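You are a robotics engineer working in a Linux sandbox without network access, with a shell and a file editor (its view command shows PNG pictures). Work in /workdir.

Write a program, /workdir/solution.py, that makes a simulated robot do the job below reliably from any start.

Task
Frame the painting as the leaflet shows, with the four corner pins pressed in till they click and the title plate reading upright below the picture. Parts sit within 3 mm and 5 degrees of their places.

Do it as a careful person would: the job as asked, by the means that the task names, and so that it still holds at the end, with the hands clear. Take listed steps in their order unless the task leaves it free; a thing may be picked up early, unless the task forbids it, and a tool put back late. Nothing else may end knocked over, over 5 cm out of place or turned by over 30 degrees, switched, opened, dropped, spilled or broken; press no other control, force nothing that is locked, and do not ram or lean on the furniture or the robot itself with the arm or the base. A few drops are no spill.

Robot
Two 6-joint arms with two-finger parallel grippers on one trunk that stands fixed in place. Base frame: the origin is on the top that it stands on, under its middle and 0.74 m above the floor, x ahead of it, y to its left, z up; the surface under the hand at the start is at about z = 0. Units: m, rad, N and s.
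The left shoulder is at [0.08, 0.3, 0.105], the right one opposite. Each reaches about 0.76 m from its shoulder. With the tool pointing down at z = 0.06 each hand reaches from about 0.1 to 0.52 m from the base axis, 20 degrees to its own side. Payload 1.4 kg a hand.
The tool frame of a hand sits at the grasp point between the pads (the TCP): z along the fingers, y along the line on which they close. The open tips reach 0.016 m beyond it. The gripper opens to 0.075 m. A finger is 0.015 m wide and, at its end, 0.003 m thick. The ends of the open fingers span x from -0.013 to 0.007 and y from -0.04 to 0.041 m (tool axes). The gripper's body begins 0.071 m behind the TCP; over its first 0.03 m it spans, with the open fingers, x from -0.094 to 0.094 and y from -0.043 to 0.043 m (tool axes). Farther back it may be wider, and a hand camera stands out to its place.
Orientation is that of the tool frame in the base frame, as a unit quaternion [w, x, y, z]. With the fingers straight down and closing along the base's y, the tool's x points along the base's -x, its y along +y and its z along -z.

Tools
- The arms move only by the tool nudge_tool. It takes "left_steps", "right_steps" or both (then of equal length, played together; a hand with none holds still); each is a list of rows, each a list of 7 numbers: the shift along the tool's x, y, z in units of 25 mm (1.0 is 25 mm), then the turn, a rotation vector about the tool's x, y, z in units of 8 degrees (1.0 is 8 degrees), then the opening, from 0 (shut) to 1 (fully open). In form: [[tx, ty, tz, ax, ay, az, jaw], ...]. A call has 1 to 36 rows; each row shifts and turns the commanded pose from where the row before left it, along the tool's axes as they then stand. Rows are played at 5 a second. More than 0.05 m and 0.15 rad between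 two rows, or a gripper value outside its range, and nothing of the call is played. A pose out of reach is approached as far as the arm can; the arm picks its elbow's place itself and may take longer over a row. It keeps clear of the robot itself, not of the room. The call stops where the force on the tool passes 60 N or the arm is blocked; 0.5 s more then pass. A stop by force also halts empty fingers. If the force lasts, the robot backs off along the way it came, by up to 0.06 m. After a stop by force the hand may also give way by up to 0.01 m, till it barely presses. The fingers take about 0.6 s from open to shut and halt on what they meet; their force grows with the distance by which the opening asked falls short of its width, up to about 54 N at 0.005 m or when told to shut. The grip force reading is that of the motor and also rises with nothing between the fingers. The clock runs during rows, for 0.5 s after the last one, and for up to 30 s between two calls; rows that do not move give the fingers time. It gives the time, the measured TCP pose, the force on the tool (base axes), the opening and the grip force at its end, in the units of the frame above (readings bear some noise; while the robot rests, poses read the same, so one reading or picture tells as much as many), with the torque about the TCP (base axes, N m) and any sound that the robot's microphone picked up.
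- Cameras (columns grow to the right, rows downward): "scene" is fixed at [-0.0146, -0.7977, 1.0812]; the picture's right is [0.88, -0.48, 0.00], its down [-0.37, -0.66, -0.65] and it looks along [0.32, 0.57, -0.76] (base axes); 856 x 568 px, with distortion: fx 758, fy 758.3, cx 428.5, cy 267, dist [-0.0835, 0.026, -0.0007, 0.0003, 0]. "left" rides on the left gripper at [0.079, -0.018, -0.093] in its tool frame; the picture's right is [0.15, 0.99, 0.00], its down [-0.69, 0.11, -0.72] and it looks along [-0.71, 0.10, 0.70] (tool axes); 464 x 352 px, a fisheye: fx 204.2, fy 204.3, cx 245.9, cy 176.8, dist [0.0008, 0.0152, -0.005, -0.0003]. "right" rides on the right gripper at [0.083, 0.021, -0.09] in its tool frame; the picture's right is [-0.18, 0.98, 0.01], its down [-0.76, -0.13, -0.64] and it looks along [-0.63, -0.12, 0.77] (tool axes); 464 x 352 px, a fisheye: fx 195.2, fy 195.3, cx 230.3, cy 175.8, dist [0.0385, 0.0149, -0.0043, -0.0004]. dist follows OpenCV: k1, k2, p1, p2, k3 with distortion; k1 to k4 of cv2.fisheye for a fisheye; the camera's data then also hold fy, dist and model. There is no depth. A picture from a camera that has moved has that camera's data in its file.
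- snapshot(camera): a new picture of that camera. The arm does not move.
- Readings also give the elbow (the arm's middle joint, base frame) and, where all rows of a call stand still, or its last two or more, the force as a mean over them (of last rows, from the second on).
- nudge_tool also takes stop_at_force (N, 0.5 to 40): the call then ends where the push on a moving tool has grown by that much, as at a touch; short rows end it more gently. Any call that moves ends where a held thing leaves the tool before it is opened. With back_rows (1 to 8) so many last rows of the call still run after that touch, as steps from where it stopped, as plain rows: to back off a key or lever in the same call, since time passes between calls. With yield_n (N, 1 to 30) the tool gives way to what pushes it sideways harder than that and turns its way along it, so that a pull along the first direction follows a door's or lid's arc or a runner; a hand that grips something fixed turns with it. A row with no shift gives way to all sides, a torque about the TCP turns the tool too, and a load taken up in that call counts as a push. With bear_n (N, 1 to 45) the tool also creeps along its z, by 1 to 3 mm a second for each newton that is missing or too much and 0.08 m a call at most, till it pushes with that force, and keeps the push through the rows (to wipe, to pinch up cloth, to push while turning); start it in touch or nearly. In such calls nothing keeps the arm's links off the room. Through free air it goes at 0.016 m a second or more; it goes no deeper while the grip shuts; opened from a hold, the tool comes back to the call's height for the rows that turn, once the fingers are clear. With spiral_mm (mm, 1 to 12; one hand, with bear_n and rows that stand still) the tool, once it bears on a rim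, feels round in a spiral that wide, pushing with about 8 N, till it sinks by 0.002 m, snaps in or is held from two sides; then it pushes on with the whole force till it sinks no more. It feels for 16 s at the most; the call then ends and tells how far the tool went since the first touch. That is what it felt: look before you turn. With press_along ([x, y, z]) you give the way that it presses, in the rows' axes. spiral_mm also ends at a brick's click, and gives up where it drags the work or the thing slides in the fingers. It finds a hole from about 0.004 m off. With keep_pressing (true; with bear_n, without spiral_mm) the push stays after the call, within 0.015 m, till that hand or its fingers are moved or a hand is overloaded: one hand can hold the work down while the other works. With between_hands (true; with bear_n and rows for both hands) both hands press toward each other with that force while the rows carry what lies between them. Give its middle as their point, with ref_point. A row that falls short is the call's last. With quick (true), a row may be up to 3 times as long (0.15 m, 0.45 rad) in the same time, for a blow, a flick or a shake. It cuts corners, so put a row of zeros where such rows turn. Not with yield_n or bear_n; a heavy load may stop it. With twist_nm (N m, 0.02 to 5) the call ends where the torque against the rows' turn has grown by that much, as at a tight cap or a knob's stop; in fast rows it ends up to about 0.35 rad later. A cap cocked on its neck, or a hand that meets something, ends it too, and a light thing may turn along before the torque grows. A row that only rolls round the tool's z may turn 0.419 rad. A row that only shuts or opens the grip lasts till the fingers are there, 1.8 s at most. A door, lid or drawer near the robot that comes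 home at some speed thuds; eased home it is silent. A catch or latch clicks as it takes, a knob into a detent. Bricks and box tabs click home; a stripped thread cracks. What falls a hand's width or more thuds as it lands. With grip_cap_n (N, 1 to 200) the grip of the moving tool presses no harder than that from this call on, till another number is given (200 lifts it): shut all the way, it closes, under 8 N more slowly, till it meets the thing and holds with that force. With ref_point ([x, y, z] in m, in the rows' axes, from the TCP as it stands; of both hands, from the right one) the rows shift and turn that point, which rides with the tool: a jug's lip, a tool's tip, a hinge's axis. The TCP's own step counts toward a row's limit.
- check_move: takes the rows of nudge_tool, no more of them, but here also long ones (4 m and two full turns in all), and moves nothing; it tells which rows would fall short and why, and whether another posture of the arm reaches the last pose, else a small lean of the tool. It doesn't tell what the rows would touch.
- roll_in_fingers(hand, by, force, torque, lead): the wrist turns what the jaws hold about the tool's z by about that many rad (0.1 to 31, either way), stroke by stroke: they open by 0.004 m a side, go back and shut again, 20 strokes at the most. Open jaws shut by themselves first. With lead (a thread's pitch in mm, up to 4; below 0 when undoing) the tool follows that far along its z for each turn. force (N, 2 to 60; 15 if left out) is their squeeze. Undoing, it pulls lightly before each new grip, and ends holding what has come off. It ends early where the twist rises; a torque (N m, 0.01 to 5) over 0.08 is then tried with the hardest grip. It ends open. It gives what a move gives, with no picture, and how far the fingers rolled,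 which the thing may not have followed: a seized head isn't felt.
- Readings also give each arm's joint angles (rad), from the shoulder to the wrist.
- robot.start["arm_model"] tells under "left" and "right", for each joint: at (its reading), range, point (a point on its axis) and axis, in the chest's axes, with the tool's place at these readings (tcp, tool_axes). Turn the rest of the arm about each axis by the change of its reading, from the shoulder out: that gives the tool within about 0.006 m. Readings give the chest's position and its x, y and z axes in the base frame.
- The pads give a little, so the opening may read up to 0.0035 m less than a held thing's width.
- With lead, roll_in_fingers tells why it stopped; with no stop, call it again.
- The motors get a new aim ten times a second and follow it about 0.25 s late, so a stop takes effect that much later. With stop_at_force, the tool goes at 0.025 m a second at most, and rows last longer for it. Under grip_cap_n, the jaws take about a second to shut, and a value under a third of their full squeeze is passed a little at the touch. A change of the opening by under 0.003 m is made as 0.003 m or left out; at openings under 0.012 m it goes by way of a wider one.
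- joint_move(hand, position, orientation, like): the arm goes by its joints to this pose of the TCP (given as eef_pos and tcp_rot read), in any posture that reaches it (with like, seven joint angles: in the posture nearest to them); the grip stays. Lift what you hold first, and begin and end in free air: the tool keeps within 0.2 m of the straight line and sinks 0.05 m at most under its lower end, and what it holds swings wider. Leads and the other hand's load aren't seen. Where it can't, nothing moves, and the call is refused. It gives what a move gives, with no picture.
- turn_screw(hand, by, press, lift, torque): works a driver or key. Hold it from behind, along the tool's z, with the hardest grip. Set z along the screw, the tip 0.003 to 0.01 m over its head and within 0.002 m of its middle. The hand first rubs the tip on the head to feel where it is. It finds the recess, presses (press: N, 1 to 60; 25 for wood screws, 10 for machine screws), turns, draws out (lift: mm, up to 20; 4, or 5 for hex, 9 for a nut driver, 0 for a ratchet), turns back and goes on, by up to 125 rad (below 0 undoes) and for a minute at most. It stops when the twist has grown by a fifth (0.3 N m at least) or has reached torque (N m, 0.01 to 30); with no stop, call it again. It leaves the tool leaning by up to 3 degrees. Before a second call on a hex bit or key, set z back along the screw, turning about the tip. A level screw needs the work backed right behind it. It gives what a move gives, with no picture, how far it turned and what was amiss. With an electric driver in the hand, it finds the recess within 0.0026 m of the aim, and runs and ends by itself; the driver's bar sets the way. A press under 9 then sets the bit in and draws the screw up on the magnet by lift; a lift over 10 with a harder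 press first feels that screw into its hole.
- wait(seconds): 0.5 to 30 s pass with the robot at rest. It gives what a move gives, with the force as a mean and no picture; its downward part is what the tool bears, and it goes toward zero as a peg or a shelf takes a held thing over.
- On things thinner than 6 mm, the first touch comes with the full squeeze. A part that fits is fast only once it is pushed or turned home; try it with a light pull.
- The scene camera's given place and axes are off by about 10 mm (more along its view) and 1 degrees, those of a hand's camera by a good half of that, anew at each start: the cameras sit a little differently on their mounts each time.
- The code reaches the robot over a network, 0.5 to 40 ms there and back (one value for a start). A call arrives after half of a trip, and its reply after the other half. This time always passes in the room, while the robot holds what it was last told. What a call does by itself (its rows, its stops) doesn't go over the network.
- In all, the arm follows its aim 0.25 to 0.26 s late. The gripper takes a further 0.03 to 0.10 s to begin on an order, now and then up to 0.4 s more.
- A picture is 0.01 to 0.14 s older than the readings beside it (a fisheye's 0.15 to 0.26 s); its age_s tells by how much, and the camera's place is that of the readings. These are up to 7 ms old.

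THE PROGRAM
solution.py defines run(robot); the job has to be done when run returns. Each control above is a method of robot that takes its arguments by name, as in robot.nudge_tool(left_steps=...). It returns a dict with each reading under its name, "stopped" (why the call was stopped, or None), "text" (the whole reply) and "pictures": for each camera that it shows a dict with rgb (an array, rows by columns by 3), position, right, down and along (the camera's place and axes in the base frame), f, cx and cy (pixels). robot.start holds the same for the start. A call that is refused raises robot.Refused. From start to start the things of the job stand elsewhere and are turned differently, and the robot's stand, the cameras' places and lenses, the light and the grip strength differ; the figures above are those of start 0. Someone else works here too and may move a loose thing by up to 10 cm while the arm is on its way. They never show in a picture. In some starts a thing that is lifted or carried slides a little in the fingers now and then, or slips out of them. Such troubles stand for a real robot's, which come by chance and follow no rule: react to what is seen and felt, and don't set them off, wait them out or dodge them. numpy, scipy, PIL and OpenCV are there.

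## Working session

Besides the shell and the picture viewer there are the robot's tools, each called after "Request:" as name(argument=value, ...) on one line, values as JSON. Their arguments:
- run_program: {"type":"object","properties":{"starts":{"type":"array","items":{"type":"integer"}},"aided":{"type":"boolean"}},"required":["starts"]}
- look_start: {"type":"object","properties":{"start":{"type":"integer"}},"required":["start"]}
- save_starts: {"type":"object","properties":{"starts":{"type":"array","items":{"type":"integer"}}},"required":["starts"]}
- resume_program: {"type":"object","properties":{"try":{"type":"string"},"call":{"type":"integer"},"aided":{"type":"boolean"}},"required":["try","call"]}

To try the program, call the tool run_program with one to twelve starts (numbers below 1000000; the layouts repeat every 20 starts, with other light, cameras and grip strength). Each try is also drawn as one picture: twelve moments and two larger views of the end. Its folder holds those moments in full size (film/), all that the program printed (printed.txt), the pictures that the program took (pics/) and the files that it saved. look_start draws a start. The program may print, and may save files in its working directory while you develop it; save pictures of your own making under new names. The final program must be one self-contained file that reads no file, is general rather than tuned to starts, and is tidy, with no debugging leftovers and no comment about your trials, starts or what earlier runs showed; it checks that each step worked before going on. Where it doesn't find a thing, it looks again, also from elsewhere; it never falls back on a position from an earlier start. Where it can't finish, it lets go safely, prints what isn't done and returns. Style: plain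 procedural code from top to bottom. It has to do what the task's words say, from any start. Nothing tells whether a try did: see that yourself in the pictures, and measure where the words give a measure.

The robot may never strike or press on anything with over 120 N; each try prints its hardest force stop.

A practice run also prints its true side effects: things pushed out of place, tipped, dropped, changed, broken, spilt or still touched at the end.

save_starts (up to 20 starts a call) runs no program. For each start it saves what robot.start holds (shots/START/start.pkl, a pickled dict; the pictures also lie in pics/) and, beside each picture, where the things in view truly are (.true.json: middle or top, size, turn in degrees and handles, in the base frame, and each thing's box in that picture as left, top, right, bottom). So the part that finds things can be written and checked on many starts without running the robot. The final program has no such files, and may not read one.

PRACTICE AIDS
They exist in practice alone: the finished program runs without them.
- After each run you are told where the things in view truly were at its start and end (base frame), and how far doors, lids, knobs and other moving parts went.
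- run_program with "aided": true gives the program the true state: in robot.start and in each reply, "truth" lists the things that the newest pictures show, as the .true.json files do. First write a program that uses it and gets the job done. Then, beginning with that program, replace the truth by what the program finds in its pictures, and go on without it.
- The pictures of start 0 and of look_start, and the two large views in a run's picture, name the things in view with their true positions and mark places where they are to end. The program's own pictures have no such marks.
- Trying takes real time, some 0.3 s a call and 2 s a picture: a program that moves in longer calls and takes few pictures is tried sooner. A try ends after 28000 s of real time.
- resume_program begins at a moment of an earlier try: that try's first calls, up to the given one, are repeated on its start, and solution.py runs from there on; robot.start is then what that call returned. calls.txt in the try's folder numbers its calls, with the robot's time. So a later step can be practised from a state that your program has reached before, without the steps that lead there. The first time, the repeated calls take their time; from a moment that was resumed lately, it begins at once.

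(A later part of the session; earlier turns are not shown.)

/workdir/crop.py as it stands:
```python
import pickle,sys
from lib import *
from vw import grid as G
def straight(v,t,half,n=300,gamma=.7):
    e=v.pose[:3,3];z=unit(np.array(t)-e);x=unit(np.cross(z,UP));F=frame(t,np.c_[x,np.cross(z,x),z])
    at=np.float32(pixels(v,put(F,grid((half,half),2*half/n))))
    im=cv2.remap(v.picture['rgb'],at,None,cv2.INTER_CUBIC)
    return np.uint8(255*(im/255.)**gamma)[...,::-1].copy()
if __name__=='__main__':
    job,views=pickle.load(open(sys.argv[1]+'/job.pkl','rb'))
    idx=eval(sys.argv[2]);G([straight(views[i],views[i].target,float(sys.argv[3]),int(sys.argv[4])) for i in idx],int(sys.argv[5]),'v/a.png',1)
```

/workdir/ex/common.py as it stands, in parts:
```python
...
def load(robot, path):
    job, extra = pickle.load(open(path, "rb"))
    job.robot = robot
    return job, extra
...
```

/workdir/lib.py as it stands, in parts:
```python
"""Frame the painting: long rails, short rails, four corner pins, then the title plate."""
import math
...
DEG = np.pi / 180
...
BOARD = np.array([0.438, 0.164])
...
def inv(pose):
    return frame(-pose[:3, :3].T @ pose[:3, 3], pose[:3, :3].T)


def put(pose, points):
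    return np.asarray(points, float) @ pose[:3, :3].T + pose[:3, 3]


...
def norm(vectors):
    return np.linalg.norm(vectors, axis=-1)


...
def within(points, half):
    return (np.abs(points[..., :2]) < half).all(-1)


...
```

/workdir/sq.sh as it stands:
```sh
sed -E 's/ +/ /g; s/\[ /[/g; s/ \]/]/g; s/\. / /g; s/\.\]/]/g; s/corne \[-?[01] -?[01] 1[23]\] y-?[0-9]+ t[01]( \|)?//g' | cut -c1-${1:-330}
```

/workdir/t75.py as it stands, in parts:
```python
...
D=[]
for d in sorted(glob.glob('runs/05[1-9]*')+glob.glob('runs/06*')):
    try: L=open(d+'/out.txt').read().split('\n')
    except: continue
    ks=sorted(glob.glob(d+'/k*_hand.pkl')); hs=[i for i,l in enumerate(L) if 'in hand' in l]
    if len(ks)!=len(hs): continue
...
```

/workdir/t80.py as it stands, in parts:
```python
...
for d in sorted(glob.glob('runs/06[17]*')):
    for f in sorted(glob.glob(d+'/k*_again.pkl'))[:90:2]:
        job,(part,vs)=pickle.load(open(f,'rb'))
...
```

```bash
cd /workdir && cat > t83.py <<'EOF'
# per run: each pin's places (from marks) until it is first touched by the robot
from data import *
import sys,re
for d in sorted(glob.glob('runs/05[1-9]*')+glob.glob('runs/06*')):
    try: txt=open(d+'/out.txt').read()
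    except: continue
    if 'MARK calib' not in txt or 'MARK build' not in txt: continue
    H={}
    fs=sorted(glob.glob(d+'/k*_again.pkl')+glob.glob(d+'/k*_hand.pkl')); taken=set(); sc=None
    for f in fs:
        job,(part,vs)=pickle.load(open(f,'rb')); sc=job.scale
        for i,p in enumerate([p for p in job.parts if p.kind=='pin']):
            if p.grip is not None or getattr(p,'missed',[]): taken.add(i)
            if i in taken or p.pose is None: continue
            L=H.setdefault(i,[]); x=p.pose[:2,3]
            if not L or norm(x-L[-1][1])>.015: L.append((round(getattr(job,'time',0)),x.copy(),round(math.atan2(p.pose[1,2],p.pose[0,2])/DEG),'B' if within(put(inv(job.board),p.pose[:3,3]),BOARD*job.scale) else 'T'))
        if len(taken)==4: break
    cr=[np.array(m.split(),float) for m in re.findall(r'creep \[(.*?)\]',txt)]
    print(d[5:],round(sc,3),'creeps',sum(norm(c)>2.5 for c in cr),'/',len(cr),' || '.join(' > '.join(f"{t}:{(x*100).round().astype(int).tolist()}{h}{b}" for t,x,h,b in L[:3]) for L in H.values() if len(L)>1).replace(', ',','))
EOF
python3 t83.py
```

```text
051_start23 0.929 creeps 0 / 0 0:[41,-27]-175B > 0:[24,-28]-174B || 0:[28,-23]-164B > 0:[23,-24]-166B || 0:[43,-35]22B > 0:[46,-33]24B > 0:[49,-33]140B
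051_start35 0.964 creeps 0 / 0 0:[55,5]-176T > 0:[21,-4]-98T || 0:[25,10]48B > 0:[34,16]49B > 0:[33,17]37B || 0:[-1,80]-81T > 0:[47,-9]40B > 0:[44,63]-102B
051_start39 1.001 creeps 0 / 0 0:[17,-47]-55T > 0:[16,-53]145T || 0:[32,-23]-21B > 0:[18,-47]-43B > 0:[30,-29]99B
051_start40 0.949 creeps 0 / 0 0:[33,-39]143T > 0:[35,-39]145T || 0:[48,-38]-34T > 0:[60,-21]95T > 0:[68,-20]91T || 0:[61,-21]94T > 0:[48,-38]-35T || 0:[56,-35]-95B > 0:[57,-35]23T > 0:[59,-35]17T
054_start28 0.933 creeps 0 / 7 169:[28,-40]121B > 739:[26,-37]120B || 169:[19,-55]-164T > 179:[7,-59]-169T > 699:[-14,-67]-164T
061_start29 0.988 creeps 0 / 26 193:[23,-38]79B > 1319:[26,-31]74B
061_start32 0.972 creeps 0 / 22 168:[19,-33]-88B > 946:[20,-38]-86B
061_start41 0.939 creeps 4 / 15 
061_start43 0.932 creeps 2 / 22 176:[41,-27]-174B > 668:[24,-28]-174B || 176:[28,-23]-165B > 867:[24,-24]-166B || 176:[43,-35]24B > 1270:[46,-33]22B
061_start55 0.969 creeps 0 / 1 171:[55,5]-177B > 394:[53,5]-174B || 171:[24,10]42B > 451:[30,16]47B > 556:[47,-10]30B
067_start36 0.985 creeps 0 / 10 
067_start41 0.94 creeps 0 / 4 
067_start49 0.988 creeps 2 / 9 162:[27,-27]76B > 166:[28,-25]78B
067_start60 0.951 creeps 1 / 29 
067_start66 0.967 creeps 0 / 9 
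067_start75 0.966 creeps 0 / 10 159:[53,11]-9B > 1229:[55,11]-7B || 159:[44,-12]31B > 993:[45,-10]27B
068_start201 0.94 creeps 6 / 13 178:[51,-47]-169B > 1162:[24,-40]179B || 178:[48,-40]180B > 1221:[-5,-78]-170T || 178:[36,-36]28B > 870:[46,-31]27B
068_start202 0.93 creeps 0 / 12 166:[23,-35]-138B > 4948:[20,-37]-138B || 166:[22,-39]-43B > 4495:[16,-49]-29T || 166:[42,-40]157B > 4719:[40,-40]156B
068_start203 0.933 creeps 6 / 17 178:[28,-23]-165B > 868:[24,-24]-164B || 178:[41,-27]-174B > 1276:[24,-27]-174B || 178:[43,-35]24B > 1289:[46,-33]21B
068_start204 0.944 creeps 0 / 8 164:[50,-30]-164B > 1048:[48,-30]-166B || 164:[36,-22]163B > 1207:[33,-21]163B
068_start205 0.967 creeps 8 / 15 177:[41,-45]-151B > 689:[37,-47]-151B || 177:[35,-38]141B > 828:[25,-30]141B || 177:[55,-42]89B > 1362:[82,-73]5T
068_start206 0.969 creeps 2 / 51 176:[38,-33]-72B > 924:[39,-34]-71B || 176:[79,-45]175T > 203:[82,-45]10T > 2478:[83,-44]9T
068_start207 0.993 creeps 0 / 9 169:[47,-18]-73B > 915:[48,-19]-71B
068_start208 0.934 creeps 42 / 57 
068_start209 0.988 creeps 0 / 11 174:[23,-38]77B > 1846:[24,-36]75B
068_start210 0.948 creeps 0 / 22 184:[46,-38]112B > 1161:[41,-30]114B > 1482:[38,-21]112B
```

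```bash
cd /workdir && sed -n '/call 411/,/call 786/p' runs/068_start208/out.txt | grep -v "view\|dip\|press\|^$\|in hand" | sed -E 's/corner pin //; s/\] \[[^]]*\]/]/' | bash sq.sh 130 | tr '\n' '~' | sed 's/~ *creep/ c/g' | tr '~' '\n' | cut -c1-200
```

```text
=== MARK set_pin call 411 t 906.9 real 791 cpu 95
plan [0.183 -0.146 -0.001] (12.3, False)
take left score 0.9 [-1.01 -1 0.28] cost 12.3 [0.17 -0.25 -0.95]
 down [0.26 0 0.97] 4 0.0 opening 0.0146 0.0151 [0.26 1.12 0.53] [-0.1 -0 -0.12] c [-1.1 6.9 -0] 4.7 c [-1.1 6.9 0] 4.3
plan [-0.027 -0.192 -0.004] (7.0, True) c [-1.4 6.3 0] 4.0
take left score 0.87 [18.07 -0.97 -14.92] cost 7.0 [0.08 -0.58 -0.81] c [-1 6.8 0] 4.4
plan [-0.065 -0.203 -0.004] (7.1, True) c [-0.9 6.6 0] 4.0
take left score 0.86 [11.93 0.29 -9.96] cost 7.1 [0.07 -0.59 -0.81] c [-1.1 6.8 0] 4.3
plan [-0.097 -0.211 -0.004] (7.2, True) c [-0.8 6.6 0] 4.0
take left score 0.87 [16.14 -0.33 -13.11] cost 7.2 [0.07 -0.59 -0.81] c [-1 7 0] 4.4
plan [-0.133 -0.219 -0.005] (11.0, True) c [-0.9 6 -0] 4.0
take left score 0.89 [20.72 -1.14 -14.19] cost 11.0 [-0.13 -0.61 -0.78] c [-1 7 0] 4.4
plan [-0.176 -0.231 -0.004] (9.1, False) c [-0.9 6.3 0] 4.0
take left score 0.92 [21.83 -0.64 7.13] cost 9.1 [-0.04 0.31 -0.95] c [-1 7 0] 4.4
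plan [-0.22 -0.244 -0.004] (10.6, False) c [-0.8 6.2 -0] 4.0
take left score 0.92 [29.52 -0.12 -0.09] cost 10.6 [-0.26 -0.03 -0.97]
 down [-0.57 0.27 -0.32] 6 0.0 opening 0.0146 0.0151 [-0.66 -0.54 -0.52] [-0.21 -0.25 -0.33] c [-3.7 -8.3 -0] 4.6 c [-3.3 -7.9 0] 4.4
plan [-0.302 -0.089 -0.001] (9.0, True) c [-3.6 -6.6 -0] 4.0
take left score 0.88 [-27.48 1.97 -19.94] cost 9.0 [0.23 0.54 -0.81] c [-3.4 -7.6 0] 4.4
plan [-0.25 -0.103 -0.001] (9.9, True) c [-3.5 -8 0] 4.2
take left score 0.78 [20.01 1.71 -12.61] cost 9.9 [0.24 0.54 -0.81] c [-3.6 -7.7 -0] 4.3
plan [-0.196 -0.119 -0.001] (8.3, True) c [-3.8 -8.2 0] 4.0
take left score 0.79 [25.24 2.07 -18.71] cost 8.3 [0.24 0.54 -0.81]
TROUBLE the could not be picked up
=== MARK set_pin call 558 t 1263.3 real 1163 cpu 163 c [-3.5 -7.5 -0] 4.3
plan [-0.141 -0.142 -0.001] (9.9, True) c [-4.1 -7.1 -0] 4.1
take left score 0.9 [-34.88 2.53 -25.25] cost 9.9 [0.25 0.53 -0.81]
 down [-3 1.22 0.57] 5 0.0 opening 0.0 0.0151 [2.34 -2.42 -0.37] [-0.39 -0.84 -0]
 not at its place 0.0 c [2.3 -16.7 0] 8.8
plan [-0.059 -0.114 -0.001] (13.5, False)
 not at its place -0.4 c [-0.9 0.6 0] 8.3
take right score 0.86 [-1.86 -0.94 0.1] cost 13.5 [0.26 0.04 -0.97]
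 down [-0.78 0.15 0.23] 3 0.0 opening 0.0046 0.0049 [-0.38 0.44 0.17] [-0.62 -0.81 0.45] c [-0.3 10.1 -0] 4.7 c [-0.2 8.3 -0] 4.7
plan [0.217 -0.115 -0.001] (6.6, True) c [-0 7.7 0] 4.0
take left score 0.82 [26.48 -0.44 -20.16] cost 6.6 [-0.02 -0.59 -0.81] c [-0.5 7.8 -0] 4.3
plan [0.146 -0.121 -0.001] (12.7, False)
 not at its place -0.37 c [-0.3 -0.2 0] 7.8
take left score 0.86 [-1.82 -0.14 -0.01] cost 12.7 [-0.01 -0.31 -0.95]
 down [0.05 -0.08 -0.29] 4 0.0 opening 0.0044 0.0049 [0.41 1.71 0.15] [-0.32 0.4 0.27] c [-5.9 4.2 -0] 4.6 c [-7.3 4.7 0] 4.4
plan [-0.284 0.046 -0.001] (6.2, True) c [-7.6 5 0] 4.3
take left score 0.76 [12.71 0.29 -6.63] cost 6.2 [0.5 -0.32 -0.81] c [-7 4.6 0] 4.4
plan [-0.3 0.01 -0.001] (6.2, True) c [-1.3 1.6 -0] 4.3
take left score 0.71 [13.53 2.85 -7.39] cost 6.2 [0.49 -0.33 -0.81] c [-7.8 5.1 -0] 4.6
plan [-0.322 -0.032 -0.003] (8.5, True) c [-7.5 5.3 0] 4.3
take left score 0.76 [11.88 1.48 -7.55] cost 8.5 [0.49 -0.32 -0.81] c [-7.1 4.8 0] 4.4
plan [-0.339 -0.066 -0.001] (6.3, True) c [-8.2 5.4 0] 4.2
take left score 0.73 [14.02 1.76 -7.93] cost 6.3 [0.49 -0.32 -0.81] c [-8.1 5.3 0] 4.4
plan [-0.359 -0.103 -0.001] (6.2, True) c [-8.1 5 0] 4.3
take left score 0.74 [13.55 0.41 -8.22] cost 6.2 [0.49 -0.32 -0.81] c [-8.1 5.2 0] 4.3
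plan [-0.378 -0.139 -0.001] (6.1, True) c [1.7 -1.1 0] 4.3
take left score 0.86 [-2.28 -0.26 -1.89] cost 6.1 [0.49 -0.32 -0.81]
 down [-0.06 -0.16 0.05] 2 0.0 opening 0.0146 0.0151 [-0.15 -0.56 -0.31] [-0.08 -0.25 0.46]
[-1.4 -3.2 -16.5]21[-1.5 -3.3 -19.3]26
=== MARK set_pin call 786 t 1769.9 real 1708 cpu 236
```

```bash
cd /workdir && sed -n '/call 984/,/call 1315/p' runs/068_start208/out.txt | grep -v "view\|dip\|press\|^$" | sed -E 's/title plate //' | bash sq.sh 130 | cut -c1-200
```

```text
=== MARK set_pin call 984 t 2191.2 real 2097 cpu 285
plan [-0.376 0.084 -0.001] (33.0, False)
take left score 0.91 [2.06 -0.86 0.71] [0.21 0.47 0.94] cost 33.0 [0.25 0.2 -0.95]
 down [0.23 0.44 0.73] [0.28 -0.25 -0.08] 2 0.0 opening 0.064 0.0654 [0.23 0.44 0.73] [0.28 -0.25 -0.08]
 in hand 0.89 [-1.55 0.23 0.29] [-0.01 -0.63 -0.06] 0.064
plan [-0.014 -0.24 -0.005] (32.8, False)
take left score 0.95 [-4.04 0.42 0.46] [0.83 0.56 0.44] cost 32.8 [0.1 -0.17 -0.98]
 down [0.47 -0 0.53] [0.2 0.12 0.45] 2 0.0 opening 0.064 0.0654 [0.49 0 0.62] [0.18 0.23 0.45]
 in hand 0.84 [0.03 0.36 0.03] [-0.11 -0.34 0.31] 0.064
plan [-0.219 -0.043 -0.001] (32.7, False)
take left score 0.86 [-1.16 -3.21 0.07] [0.34 -0.07 -0.88] cost 32.7 [0.01 0 -1]
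 down [0.3 0.24 1.35] [0 -0.09 -0.14] 2 0.0 opening 0.0076 0.0075 [-0.85 0.46 -0.82] [0.05 -0.06 -0.31]
 in hand 0.88 [0.78 0.16 0.11] [-0.05 0.03 0.21] 0.0074
plan [-0.13 -0.192 -0.005] (32.7, False)
take left score 0.89 [-0.15 0.09 0.76] [-2.75 0.28 0.72] cost 32.7 [-0 0.01 -1]
 down [-0.4 -0.63 0.27] [0.32 -0.11 0.05] 2 0.0 opening 0.0074 0.0075 [-0.35 -0.8 0.03] [0.37 -0.09 -0]
 in hand 0.89 [-0.37 0.21 0.16] [-0.01 -0.73 -0.11] 0.0074
plan [-0.131 -0.186 -0.005] (32.7, False)
take left score 0.9 [-0.56 -0.57 0.23] [-1 0.27 0.7] cost 32.7 [-0 0.02 -1]
 down [-0.37 0.04 1.38] [-0.02 -0.04 -0.08] 1 0.0 opening 0.0074 0.0075 [-0.48 0.14 0.93] [-0.02 -0.04 -0.19]
 in hand 0.9 [0.16 0.28 -0.34] [0.07 0 0.08] 0.0074
plan [-0.143 -0.22 -0.005] (32.7, False)
take left score 0.95 [0.19 0.24 0.35] [-0.95 0.43 0.54] cost 32.7 [-0.04 -0.02 -1]
 down [-0.27 -0.46 -0.21] [0.06 0.26 -0] 1 0.0 opening 0.0074 0.0075 [-0.54 -0.21 -0.62] [0.25 0.16 -0.17]
 in hand 0.89 [-0.16 0.38 -0.01] [0.02 -0.53 0.25] 0.0074
plan [-0.141 -0.211 -0.005] (11.3, False)
take right score 0.95 [-3.19 1.31 0.21] [-1.04 -0.03 0.01] cost 11.3 [0.05 0.69 -0.72]
 down [-0.66 0.84 0.41] [0.32 -0.1 0.05] 2 0.0 opening 0.064 0.0654 [1.04 0.47 0.11] [0.33 0.47 0.23]
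 in hand 0.93 [-0.32 -0.14 -0.52] [-0.01 -0.55 -0.03] 0.064
plan [0.478 0.099 -0.005] (13.7, False)
take right score 1.01 [0.82 -1.26 -2.12] [-0.07 -0.24 -0.49] cost 13.7 [0.6 0.38 -0.71]
 down [-0.4 -0.13 0.05] [-0.33 0.22 0.34] 0 0.0 opening 0.064 0.0654 [-0.39 1 0.49] [-0.4 0.35 0.7]
 in hand 0.92 [0.32 -0.24 -0.24] [-0.01 -0.11 0.11] 0.064
plan [0.48 0.061 -0.004] (10.5, False)
take right score 0.99 [0.52 0.58 -1.1] [-0.58 -0.45 0.21] cost 10.5 [0.46 0.52 -0.73]
 down [1.09 0.31 0.9] [0.15 -0.04 0.33] 2 0.0 opening 0.0638 0.0654 [2.28 0.01 -0.47] [0.02 0.87 0.25]
 in hand 0.93 [-0.23 -0.02 0.71] [-0.04 0.67 -0.03] 0.0638
plan [0.481 0.018 -0.004] (32.7, False)
take right score 0.92 [-0.81 -0.47 0.41] [1.25 0.89 0.06] cost 32.7 [0.01 -0.01 -1]
 down [-0.12 0.03 1.17] [0.25 -0.04 0.11] 2 0.0 opening 0.0074 0.0075 [-0.3 0.12 0.45] [0.19 -0.14 0.12]
 in hand 0.87 [1.12 -0.06 -0.02] [-0.06 -0.2 -0.18] 0.0074
TROUBLE the could not be picked up
=== MARK set_plate call 1194 t 2640.7 real 2385 cpu 337
plan [0.479 -0.119 -0.005] (32.7, False)
take right score 1.01 [2.79 -0.09 -0.27] [0.59 1.27 0.77] cost 32.7 [-0.01 -0.03 -1]
 down [0.46 0.49 0.9] [-0 -0.06 -0.33] 1 0.0 opening 0.064 0.0654 [-0.54 -0.13 1.04] [-0.18 -0.48 -0.1]
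 in hand 0.92 [-0.27 0.13 -0.15] [0.03 1.39 -0.15] 0.064
plan [0.463 -0.134 -0.004] (32.7, False)
take right score 0.92 [0.05 -1.98 0.18] [0.02 0.93 0.37] cost 32.7 [0.02 -0.01 -1]
 down [0.19 0.32 0.78] [-0.07 -0.23 0.01] 2 0.0 opening 0.0074 0.0075 [0.02 -0.12 0.75] [-0.12 -0.2 -0.16]
 in hand 0.89 [0.27 0.05 -0.6] [-0.13 1.34 -0.24] 0.0074
plan [0.481 -0.188 -0.004] (10.3, False)
take right score 0.91 [-0.04 -1.1 -0.64] [0.18 -1.5 0.74] cost 10.3 [0.35 0.58 -0.74]
 down [-5.82 -1.38 5.5] [0.57 -0.65 -0.19] 5 6.9 opening 0.0638 0.0654 [-3.39 -1.09 2] [0.51 -0.74 -0.35]
 in hand 0.71 [-0.49 -0.05 0] [0.09 -1.42 -0.5] 0.0638
plan [0.467 -0.053 -0.003] (2.8, True)
take right score 1.06 [-2.42 -1.95 -0.13] [0.1 -0.15 0.22] cost 2.8 [0.1 -0.11 -0.99]
 down [0.25 -0.45 1.36] [0.24 -0.03 -0.26] 2 0.0 opening 0.0136 0.0149 [0.94 -0.75 1.71] [0.17 0.1 -0.04]
 in hand 0.82 [0.63 0.28 0.31] [-0.01 0.16 0.05] 0.0136
 plate [-0.0001 -0.0005 0.0014]
=== MARK set_plate call 1315 t 2883.2 real 2557 cpu 358
```

```bash
cd /workdir && sed -n '/call 79 /,/call 1528/p' runs/068_start202/out.txt | grep -v "^$\|in hand\|felt" | sed -E 's/short rail //; s/\] \[[^]]*\]/]/' | bash sq.sh 100 | awk 'NR<75 || NR>175' | cut -c1-110 | head -110
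```

```text
=== MARK sort_long_rails call 79 t 191.3 real 202 cpu 38
plan long rail [-0.231 -0.009 -0.008] (7.2, True)
take long rail left score 0.76 [0.27 0.36 -0.23] cost 7.2 [0.58 -0.1 -0.81]
 down [0.17 0.3 1.04] 2 0.0 opening 0.0216 0.0223 [0.71 -0.63 0.94] [0.13 0.11 -0.18]
 see long rail True [[0.3, 0.3, -0.1], [0.3, -0.7, -0.0]]
plan long rail [-0.281 -0.003 -0.008] (3.0, True)
take long rail left score 0.82 [9.33 1.25 -1.5] cost 3.0 [0.16 -0.02 -0.99]
plan long rail [-0.281 -0.004 -0.008] (3.0, True)
take long rail left score 0.82 [9.24 -0.76 -1.54] cost 3.0 [0.16 -0.02 -0.99]
plan long rail [-0.282 -0.005 -0.008] (3.0, True)
take long rail left score 0.82 [9 -1.71 -1.54] cost 3.0 [0.16 -0.02 -0.99]
plan long rail [-0.28 -0.007 -0.008] (3.0, True)
take long rail left score 0.83 [3.58 0 -0.6] cost 3.0 [0.16 -0.02 -0.99]
 down [0.5 0.23 0.83] 2 0.0 opening 0.0216 0.0223 [0.5 0.4 0.3] [0.29 0.52 -0.34]
 see long rail True [[12.4, -0.4, -0.2], [12.4, -0.0, -0.2]]
 poke right [-0.18 -0.05 -0.98] [-2.6 -1.7 -0.5] [-2.59 -1.53 -0.6]
 see long rail True [[-3.8, -0.9, -0.1], [-3.8, -0.1, -0.1]]
 poke left [0.19 -0 -0.98] [0.6 -1.3 -0.4] [-3.42 1.51 -0.27]
 see long rail True [[0.5, -0.9, -0.1], [0.5, 0.1, -0.2]]
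plan [0.276 0.001 -0.008] (4.3, True)
take right score 0.87 [1.69 0.33 -0.64] cost 4.3 [0.31 -0.02 -0.95]
 down [-0.39 0.1 0.92] 2 0.0 opening 0.0212 0.0223 [-0.47 0.09 0.49] [0.12 -0.24 -0.03]
 poke right [0.05 0.18 -0.98] [2.5 -0.4 -0.3] [-4.94 -2.75 -0.33]
 see True [[1.5, 0.2, -0.7], [1.5, 0.2, -0.0]]
plan [0.189 -0.142 -0.008] (5.4, True)
take right score 0.83 [0.71 3.12 -0.39] cost 5.4 [0.58 -0.09 -0.81]
 down [0.39 0.15 0.06] 2 0.0 opening 0.0216 0.0223 [1.05 0.55 -0.12] [-0.06 0.06 -0.73]
TROUBLE the right arm has no free way
=== MARK build_frame call 256 t 576.3 real 497 cpu 69
 see long rail True [[1.6, 1.0, -0.1], [1.6, 0.3, -0.0]]
 see long rail True [[1.1, -0.5, -0.2], [1.1, -0.2, -0.1]]
 see True [[1.5, 0.1, -0.9], [1.5, 0.1, 0.0]]
plan [0.498 0.136 -0.012] (5.8, True)
 not at its place 0.34
take right score 0.58 [-84.73 -30.95 56.18] cost 5.8 [0.56 -0.17 -0.81]
plan [0.542 0.222 0.005] None
 poke right [0.08 0.49 -0.87] [-0.9 -0.6 -0.2] [5.03 -5.67 0.24]
plan [0.527 0.228 0.005] None
 poke right [0.08 0.49 -0.87] [-0.9 0.1 -0.1] [5.68 -5.81 0.69]
plan [0.507 0.222 0.005] None
 poke right [0.08 0.49 -0.87] [-1.3 -0.3 -0.9] [5.5 -5.46 0.41]
plan [0.491 0.221 0.005] None
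 poke right [0.08 0.49 -0.87] [-0.5 1.1 -1.2] [5.69 -4.64 -0.39]
plan [0.474 0.219 0.005] None
 poke right [-0.14 0.28 -0.95] [-1.7 2.9 -1.1] [4.14 -4.97 0.66]
plan [0.461 0.218 0.005] None
 poke right [0.27 0.53 -0.8] [1.3 0.2 3.1] [8.41 1.13 0.87]
plan [0.468 0.218 0.004] None
 poke right [0.34 0.42 -0.84] [4.9 1.1 2.9] [8.28 0.32 2.17]
plan [0.488 0.205 0.005] None
 poke right [0.08 0.49 -0.87] [2.8 1.6 0.9] [8.28 -0.95 0.48]
plan [0.505 0.201 0.005] None
 poke right [0.44 0.54 -0.72] [-0.8 -1.7 4] [8.16 -1.96 0.02]
TROUBLE the could not be picked up
=== MARK build_frame call 443 t 1176.8 real 1145 cpu 302
 see long rail True [[2.2, 1.1, -0.0], [2.2, 0.6, -0.1]]
 see long rail True [[1.0, -0.6, -0.1], [1.0, -0.3, -0.1]]
 see True [[1.8, 0.3, -0.4], [1.3, 0.3, -0.6]]
plan [0.508 0.189 0.005] None
 poke right [0.3 0.22 -0.93] [2.4 -3.1 -0.4] [5.46 -0.74 -0.12]
plan [0.516 0.184 0.005] None
 poke right [0.4 0.44 -0.8] [1.3 -0.3 2.2] [6.01 -0.59 0.29]
plan [0.529 0.169 0.005] None
 poke right [0.4 0.44 -0.8] [1 0.4 2.3] [5.52 -0.09 -0.25]
plan [0.538 0.158 0.002] None
 poke right [-0.29 0.24 -0.93] [20.7 24.6 16.9] [-3.76 3.83 7.5]
 poke right [0 0 -1] [-3.4 30.5 15.6] [-5.48 2.69 4.43]
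 poke right [-0.22 0.3 -0.93] [-0.7 5 3] [1.18 -8.61 3.54]
plan [0.517 0.168 0.002] None
 poke right [0 0 -1] [-1.1 30.3 15.5] [-5.8 2.36 4.88]
 poke right [0.37 0.04 -0.93] [-14.1 23 2.3] [6.05 9.54 12.3]
plan [0.514 0.17 0.001] None
 poke right [0 0 -1] [-2.1 27.9 0.2] [12.74 2.04 7.94]
plan [0.512 0.161 0.001] None
 poke right [-0.25 0.53 -0.81] [-1.7 0.6 2.2] [5.8 -3.75 0.59]
plan [0.443 0.136 0.005] None
 poke right [-0.42 0.34 -0.84] [-0.8 -0 1] [7.17 -4.75 1]
plan [0.435 0.134 0.005] None
 poke right [-0.42 0.34 -0.84] [-1 -1.4 0.1] [2.79 -2.97 -1.22]
plan [0.425 0.128 0.005] None
 poke right [0.35 0.39 -0.85] [1.7 1.7 -0.1] [3.71 -0.37 -0.36]
plan [0.435 0.132 0.005] None
 poke right [-0.42 0.34 -0.84] [-1.3 -0.5 0.9] [2.89 -3.34 -1.23]
plan [0.424 0.125 0.005] None
 poke right [0.35 0.39 -0.85] [1 -0.1 -0.9] [3.63 -0.85 -0.06]
plan [0.433 0.128 0.005] None
 poke right [-0.42 0.34 -0.84] [-1.9 0.5 0.3] [5.06 -3.96 0.45]
plan [0.419 0.119 0.005] None
 poke right [0.35 0.14 -0.93] [6.1 0.2 1.1] [1.01 5.07 4.75]
 not at its place 0.26
plan [0.438 0.114 -0.011] (5.8, True)
take right score 0.8 [-1.16 0.11 1.23] cost 5.8 [0.59 -0.13 -0.8]
 down [-0.38 -1.08 0.05] 2 0.0 opening 0.0216 0.0223 [1.63 -0.76 -0.33] [-0.23 0.46 0.2]
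 poke left [-0.1 0.17 -0.98] [-1.2 -0.5 -0.2] [-4.96 1.85 0.03]
 see True [[-0.8, 0.6, -0.5], [-0.5, 0.6, -0.7]]
=== MARK build_frame call 1528 t 4463.7 real 3893 cpu 1479
```

View /workdir/runs/068_start202/film.png

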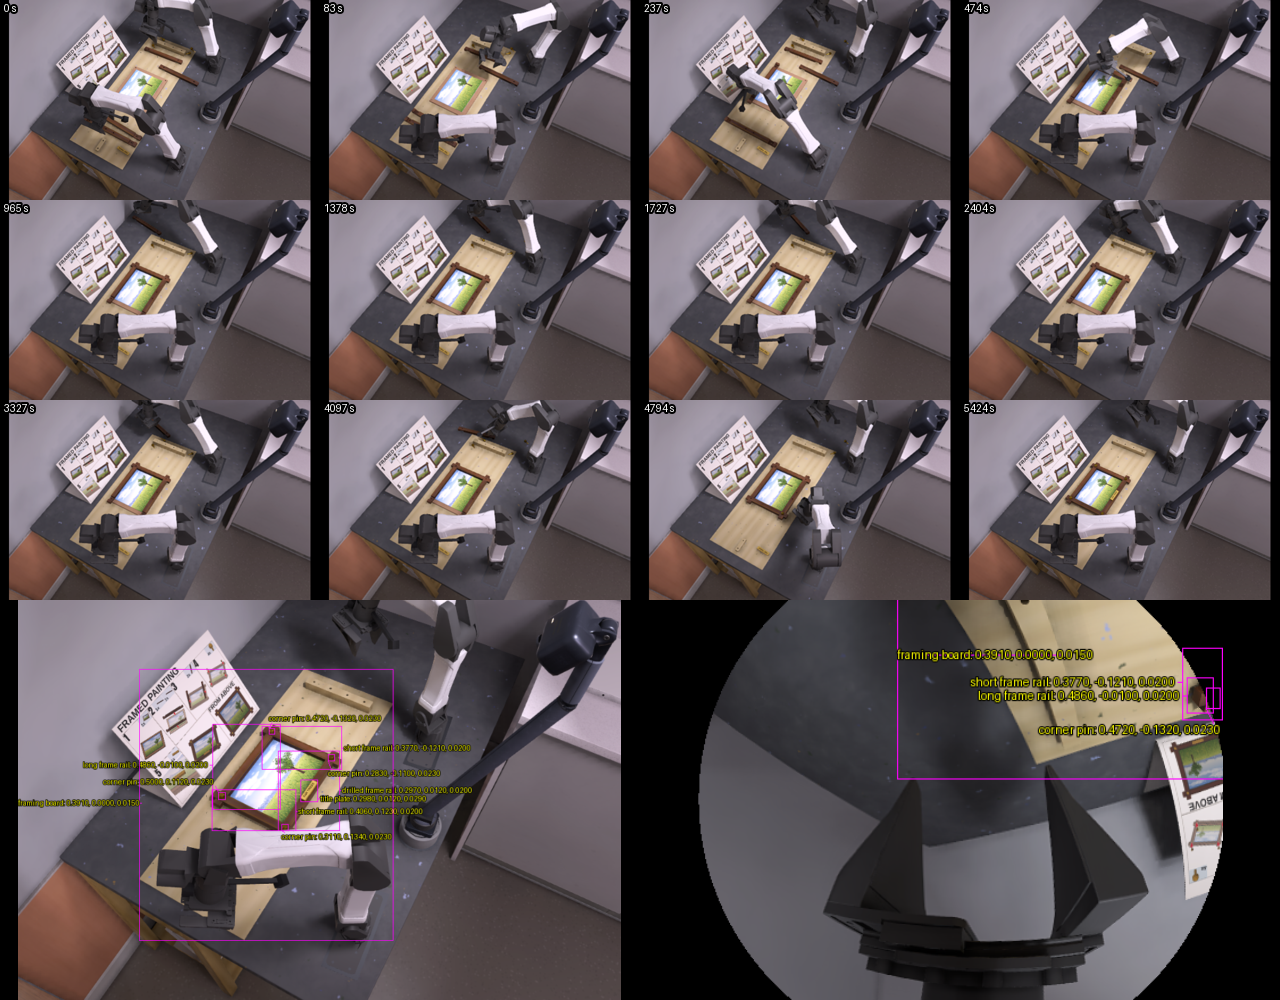

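```bash
cd /workdir && f(){ sed -n "/call $2 /,/call $3 /p" runs/068_start$1/out.txt | grep -v "^$\|in hand\|  down\|plan" | sed -E 's/ rail//; s/\] \[[^]]*\]/]/' | bash sq.sh 170 | cut -c1-170; }; f 209 106 586; echo; f 210 113 389; ls runs/068_start202 | grep k0[01] | tr '\n' ' '; grep -m3 "out of reach" runs/068_start209/out.txt | cut -c1-420
```

```text
=== MARK sort_long_rails call 106 t 261.5 real 256 cpu 51
take long left score 0.77 [-0.92 -0.28 0.5] cost 5.7 [0.45 -0.02 -0.89]
 see long True [[3.2, 0.3, -0.2], [3.2, -0.5, -0.0]]
 poke right [-0.19 0 -0.98] [-1.1 -1.2 -0.8] [-5.74 -1.11 -0.11]
 see long True [[-0.1, 0.0, -0.1], [-0.1, -0.9, -0.1]]
take long left score 0.82 [7.63 -0.36 -1.28] cost 3.2 [0.15 -0.03 -0.99]
 see long True [[-2.0, 0.5, -0.3], [-2.0, 0.5, -0.2]]
 poke left [0.18 -0.05 -0.98] [0.3 -0.6 0.4] [-3.09 1.43 -0.11]
 see long True [[1.3, 0.4, -0.3], [1.3, 0.7, -0.2]]
take short right score 0.79 [1.06 0.79 -0.16] cost 3.8 [0.16 -0.01 -0.99]
 draw short right 0.0015 [8.9 -0.4 -1.5]
 see short True [[6.8, 0.6, -0.3], [4.4, 0.5, 5.5]]
 poke right [0.1 0.17 -0.98] [1 -0.4 -0.1] [-2.28 -2.12 -1.11]
 see short True [[6.3, 0.4, -0.7], [4.6, 0.3, 6.2]]
 draw long right 0.0016 [-2.3 -9.2 4.7]
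 see short True [[6.3, 0.3, -0.3], [4.2, 0.2, 6.3]]
 poke right [0.1 0.17 -0.98] [2.1 -0.1 -0.5] [-4.59 -2.27 -0.16]
 see short True [[6.4, 0.5, -1.1], [3.2, 0.3, 5.5]]
 draw long right 0.0016 [-0.4 -8.8 5.1]
 see short True [[6.2, 0.5, -0.9], [3.8, 0.3, 5.2]]
 draw short right 0.0015 [8.2 -0 -2.1]
 see short True [[7.4, 0.6, -0.5], [5.4, 0.5, 6.0]]
TROUBLE the short does not drop into the notches
=== MARK build_frame call 340 t 729.9 real 594 cpu 71
clear short [0.135 0.001 0.001] 2.8
take short right score 0.76 [-1.04 1.61 -2.09] cost 2.8 [0.03 -0 -1]
 see long False [[-5.3, 1.5, 0.1], [-5.3, -1.0, -0.0]]
TROUBLE the long does not lie as it should
=== MARK build_frame call 363 t 794.1 real 695 cpu 93
take long right score 0.44 [0.65 0.86 1.32] cost 5.1 [0.01 0.2 -0.98]
take long left score 0.86 [-12.67 -7.88 7.93] cost 6.3 [-0.01 -0.45 -0.89]
take long left score 0.85 [3.69 0.66 1.8] cost 6.8 [-0.02 -0.45 -0.89]
 see long True [[7.5, 0.3, -0.2], [7.5, -0.7, -0.2]]
 poke right [-0.19 0 -0.98] [-0.4 -1.8 0.7] [-5.89 -0.71 -0.73]
 see long True [[0.0, 0.7, -0.3], [0.0, -1.0, -0.1]]
 see long True [[5.4, -3.4, -0.2], [5.4, 1.3, -0.3]]
 poke right [-0.18 -0.05 -0.98] [0.1 -2.4 -0.1] [-2.51 -1.35 -0.71]
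 see long True [[-0.4, -3.1, -0.3], [-0.4, 0.8, -0.2]]
 draw long left 0.0031 [1.2 10.2 -2.2]
 see long True [[0.1, 0.6, -0.1], [0.1, 0.7, -0.3]]
take short right score 0.85 [1.56 0.67 -0.24] cost 3.8 [0.14 0.06 -0.99]
 poke right [0.05 0.18 -0.98] [1 -0.1 0.7] [-3.01 -2.46 -0.91]
 see short True [[2.2, 0.5, -0.6], [1.3, 0.5, -0.4]]
take short right score 0.81 [-0.46 0.74 0.24] cost 7.1 [0.45 0.01 -0.89]
 poke left [-0.1 0.17 -0.98] [-2.3 0.2 -0.9] [-2.79 2.51 -0.57]
 see short True [[0.6, 1.1, -0.6], [-0.5, 1.1, -1.3]]
=== MARK build_frame call 586 t 1294.7 real 1111 cpu 152

=== MARK sort_long_rails call 113 t 284.8 real 265 cpu 50
 creep [0.1 0 0] 4.3
take long right score 0.91 [2.5 -1.82 0.75] cost 5.2 [0.31 -0.01 -0.95]
 see long True [[-4.7, -0.3, -0.2], [-4.7, -0.4, -0.2]]
 poke left [0.18 -0.05 -0.98] [0.4 1.2 2.9] [-6.44 2.53 -0.46]
 see long True [[1.1, -0.5, -0.4], [1.1, -0.8, -0.2]]
 creep [-0.1 0.1 0] 4.3
take long left score 0.8 [8.51 -0.33 -1.41] cost 2.9 [0.16 -0.01 -0.99]
 see long True [[12.7, 0.7, -0.2], [12.7, 0.9, -0.3]]
 poke right [0 0 -1] [0.1 1.6 2.1] [-3.27 -1.45 -1.28]
 see long True [[-0.5, -0.3, -0.4], [-0.5, 0.8, -0.2]]
 creep [0 -0 0] 4.3
take short right score 0.88 [-4.4 0.1 0.8] cost 3.3 [0.16 0.08 -0.98]
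TROUBLE the short does not drop into the notches
=== MARK build_frame call 259 t 604.4 real 513 cpu 66
 creep [0 0 0] 4.3
clear short [0.125 -0.018 0.012] 2.4
take short right score 0.77 [-1.33 1.59 0.39] cost 2.4 [0.03 -0 -1]
 see long True [[1.5, -0.5, -0.1], [1.5, -0.4, -0.1]]
 creep [-0 0.1 0] 4.4
 see long True [[-0.1, 0.3, -0.3], [-0.1, -1.8, -0.3]]
 draw long right 0.0027 [0.1 9.6 -0.4]
 see long True [[-0.3, 0.8, -0.3], [-0.3, 0.8, -0.3]]
 creep [0 -0 0] 4.4
take short right score 0.89 [-0.94 0.81 0.1] cost 3.5 [0.16 -0 -0.99]
 poke right [0.1 0.17 -0.98] [-0.3 -0.2 -0.7] [-2.94 -1.04 -0.76]
 see short True [[2.2, 0.8, -0.4], [1.8, 0.8, -0.2]]
 creep [-0 -0 0] 4.3
take short right score 0.87 [-1.8 1.51 0.28] cost 3.8 [0.14 0.06 -0.99]
 ! 387 {} stopped in row 8 (right hand): the held thing left the tool; the commanded pose is now the measured one
TROUBLE the short slipped out of the fingers
=== MARK build_frame call 389 t 882.6 real 726 cpu 98
k001_again.pkl k002_again.pkl k003_again.pkl k004_again.pkl k005_again.pkl k006_again.pkl k007_again.pkl k008_again.pkl k009_hand.pkl k010_rail.pkl k011_again.pkl k012_again.pkl k013_again.pkl k014_again.pkl k015_again.pkl k016_again.pkl k017_again.pkl k018_again.pkl k019_hand.pkl    ! 781 {'right hand out of reach, approached as far as the arm can': "row 2 (row 2: the arm would meet the robot's body; short by 0.005 m and 0.0 rad)"} None
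   ! 782 {'right hand out of reach, approached as far as the arm can': "row 1 (row 1: the arm would meet the robot's body; short by 0.005 m and 0.0 rad)"} None
   ! 783 {'right hand out of reach, approached as far as the arm can': "row 1 (row 1: the arm would meet the robot's body; short by 0.003 m and 0.0 rad)"} None
```

```bash
cd /workdir && cat t72.py; python3 t72.py runs/068_start202/k01{1,2}_again.pkl runs/068_start202/k019_hand.pkl; grep -h -A4 "^take long" runs/06[178]*/out.txt | grep -v "^--\|plan" | awk '/^take/{t=$0} /in hand/{h=$0} /see long/{print t " |" h " |" $0}' | sed -E 's/take long rail //; s/score //; s/in hand//; s/see long rail True//' | bash sq.sh 200 | sed -E 's/\] \[[^]]*\] cost [0-9.]+/]/; s/\] \[[^]]*\] 0\.02[0-9]*/]/; s/\], \[.*//'
```

```text
from data import *
import sys
rows=[]
for f in sys.argv[1:]:
    job,part,vs=K(f)
    for v in vs[:2]:
        Kk=1.5
        im=cv2.resize(v.picture['rgb'],None,fx=Kk,fy=Kk,interpolation=cv2.INTER_CUBIC);im=np.uint8(255*(im/255)**.7)[...,::-1].copy()
        for p in job.parts:
            if p.pose is not None:
                q=pixels(v,p.pose[:3,3])
                if np.isfinite(q).all() and abs(q).max()<2000: cv2.circle(im,np.int32(np.round((q+.5)*Kk-.5)),8,(0,255,0),1)
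        cv2.putText(im,f[-22:-4],(5,15),0,.5,(0,0,255),1); rows.append(im)
cv2.imwrite('v/a.png',np.vstack([np.hstack((rows[i:i+2]+[rows[0]*0]*2)[:2]) for i in range(0,len(rows),2)]))
left 0.81 [-0.67 -0.13 0.4] [0.45 -0.02 -0.89] | 0.63 [-0.05 0.26 2.86] | [[1.3, -0.4, -0.2
left 0.81 [1.33 -0.72 -0.03] [0.15 -0.03 -0.99] | 0.8 [-6.74 -0.05 0.32] | [[-3.5, 0.2, -0.1
left 0.77 [-0.91 -1.9 0.44] [0.42 -0.18 -0.89] | 0.64 [-0.69 0.52 3.08] | [[1.6, -0.5, -0.3
left 0.83 [2.68 0.65 -0.48] [0.16 -0.01 -0.99] | 0.78 [0.16 0.06 0.81] | [[3.9, 0.9, -0.3
left 0.7 [1.55 0.19 -0.78] [0.45 -0.06 -0.89] | 0.64 [-1.51 0.61 1.69] | [[3.0, -0.6, -0.2
left 0.73 [0.08 0.43 -0.02] [0.16 0 -0.99] | 0.7 [-3.13 -0.08 1.33] | [[3.4, 0.2, -0.1
left 0.8 [-1.9 -1.17 0.52] [0.31 -0.01 -0.95] | 0.5 [1.55 0.56 2.36] | [[3.7, -0.3, -0.2
left 0.82 [0.46 1.78 0.15] [0 0 -1] | 0.84 [-0.23 0.29 0.66] | [[-1.1, 0.3, -0.1
left 0.66 [8.3 -1.61 -0.03] [0 -0 -1] | 0.63 [-10.87 -0.1 -0.54] | [[1.9, -0.2, -0.2
left 0.78 [-3.31 -1.28 0.94] [0.31 -0.03 -0.95] | 0.65 [1.11 -0.05 0.27] | [[2.9, -3.8, 0.1
left 0.74 [0.71 -0.81 0.98] [-0 -0.03 -1] | 0.69 [-3.12 0.21 -0.42] | [[0.9, -2.2, -0.0
left 0.82 [-6.87 0.21 -0.25] [0 -0.01 -1] | 0.74 [2.66 -0.15 -1.02] | [[2.4, 1.0, -0.2
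left 0.67 [0.61 -0.05 -0.43] [0.45 0.01 -0.89] | 0.6 [-0.07 -0.19 3.01] | [[1.5, 1.3, -0.0
left 0.84 [-2.13 0.25 0.48] [0.16 -0 -0.99] | 0.69 [5.21 -0.18 -0.61] | [[4.4, -0.4, -0.1
left 0.7 [0.03 -1.01 0] [0.45 -0.06 -0.89] | 0.64 [-1.51 1.09 3.24] | [[2.2, -0.5, -0.1
left 0.69 [-0.23 -0.09 0.05] [0.16 0 -0.99] | 0.73 [0.98 -0.23 1.08] | [[3.1, 0.1, -0.1
left 0.72 [0.04 1.43 0.01] [0.45 -0.02 -0.89] | 0.66 [-0.59 0.59 2.89] | [[2.8, -1.3, -0.2
left 0.76 [-2.77 -1.97 0.33] [0.15 -0.03 -0.99] | 0.75 [0.73 0.41 0.74] | [[2.1, 0.9, -0.2
left 0.8 [3.56 1.05 0.53] [-0.16 -0.01 -0.99] | 0.87 [-3.82 -0.02 0.4] | [[0.9, -0.4, -0.0
left 0.78 [0.12 0.97 0.05] [0 0 -1] | 0.79 [-1.9 0.06 -1.14] | [[-0.1, 0.8, -0.2
left 0.8 [0.41 -0.4 -0.19] [0.44 0.1 -0.89] | 0.69 [-0.34 0.5 3.67] | [[0.1, -0.3, -0.2
left 0.86 [5.98 0.37 -0.97] [0.16 0.01 -0.99] | 0.73 [-11.5 -0.03 3.17] | [[-2.7, 0.8, -0.2
left 0.79 [-7.95 -1.71 -0.02] [0 -0 -1] | 0.83 [4.84 -0.07 -0.73] | [[-2.7, -0.3, -0.2
left 0.86 [-2.47 -1.54 0.79] [0.31 -0.03 -0.95] | 0.73 [1.12 -0.08 -0.32] | [[-1.5, 0.9, -0.2
left 0.73 [-1.59 0.27 0.64] [0.45 -0.06 -0.89] | 0.61 [-2.03 -0.16 4.18] | [[-2.0, 0.0, -0.2
left 0.81 [5.38 0.85 -0.93] [0.16 0 -0.99] | 0.79 [-7.47 -0.35 2.29] | [[1.7, -4.1, -0.1
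left 0.76 [0.27 0.36 -0.23] [0.58 -0.1 -0.81] | 0.56 [-2.52 0.07 4.85] | [[0.3, 0.3, -0.1
left 0.83 [3.58 0 -0.6] [0.16 -0.02 -0.99] | 0.75 [4.01 0.11 -0.09] | [[12.4, -0.4, -0.2
left 0.85 [0.85 -0.06 -0.34] [0.31 -0.01 -0.95] | 0.55 [1.16 -0.3 2.62] | [[3.1, -1.1, -0.3
left 0.77 [-0.39 -0.78 -0.08] [-0 -0 -1] | 0.82 [-3.04 -0.32 0.14] | [[0.3, 0.2, -0.2
left 0.74 [3.74 0.63 -0.59] [0.16 0 -0.99] | 0.56 [-0.71 -0.11 3.51] | [[8.2, -0.5, -0.0
left 0.78 [-1.26 -2.3 -0.02] [-0 -0 -1] | 0.82 [-0.07 -0.47 0.42] | [[1.0, -0.9, 0.1
left 0.73 [-0.73 -1.57 0.37] [0.44 0.1 -0.89] | 0.63 [-1.39 0.19 3.07] | [[2.1, -0.9, -0.1
left 0.75 [-0.09 0.09 -0.11] [0.16 0.01 -0.99] | 0.8 [-7.81 -0.31 2.06] | [[-6.1, 0.6, -0.2
left 0.71 [-1.8 -0.84 0.77] [0.44 0.1 -0.89] | 0.62 [-1.9 0.5 2.01] | [[-0.3, 1.6, -0.2
left 0.79 [1.34 1.08 -0.32] [0.16 0.01 -0.99] | 0.77 [0.05 0.23 0.66] | [[1.0, 0.5, -0.2
left 0.79 [-4.57 1.57 -0.06] [-0 -0 -1] | 0.66 [-3.55 -0.16 3.54] | [[-5.2, -0.4, -0.1
left 0.79 [-0.03 -0.63 0.09] [-0 0 -1] | 0.78 [-4.73 -0.44 -0.82] | [[-4.1, 0.3, -0.1
left 0.75 [-0.43 0.71 0.18] [0.58 -0.06 -0.81] | 0.56 [1.37 0.35 0.77] | [[1.8, 0.4, -0.1
left 0.81 [7.54 1.2 -1.26] [0.15 -0.04 -0.99] | 0.73 [5.46 0 0] | [[14.8, 0.6, -0.1
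left 0.77 [-0.92 -0.28 0.5] [0.45 -0.02 -0.89] | 0.6 [-1.72 -0.26 2.78] | [[3.2, 0.3, -0.2
left 0.82 [7.63 -0.36 -1.28] [0.15 -0.03 -0.99] | 0.71 [-12.23 -0.05 2.79] | [[-2.0, 0.5, -0.3
left 0.85 [3.69 0.66 1.8] [-0.02 -0.45 -0.89] | 0.74 [-5.66 0.03 -2.12] | [[7.5, 0.3, -0.2
right 0.91 [2.5 -1.82 0.75] [0.31 -0.01 -0.95] | 0.75 [-2.63 -0.52 0.2] | [[-4.7, -0.3, -0.2
left 0.8 [8.51 -0.33 -1.41] [0.16 -0.01 -0.99] | 0.68 [-0.1 0.12 0.34] | [[12.7, 0.7, -0.2
```

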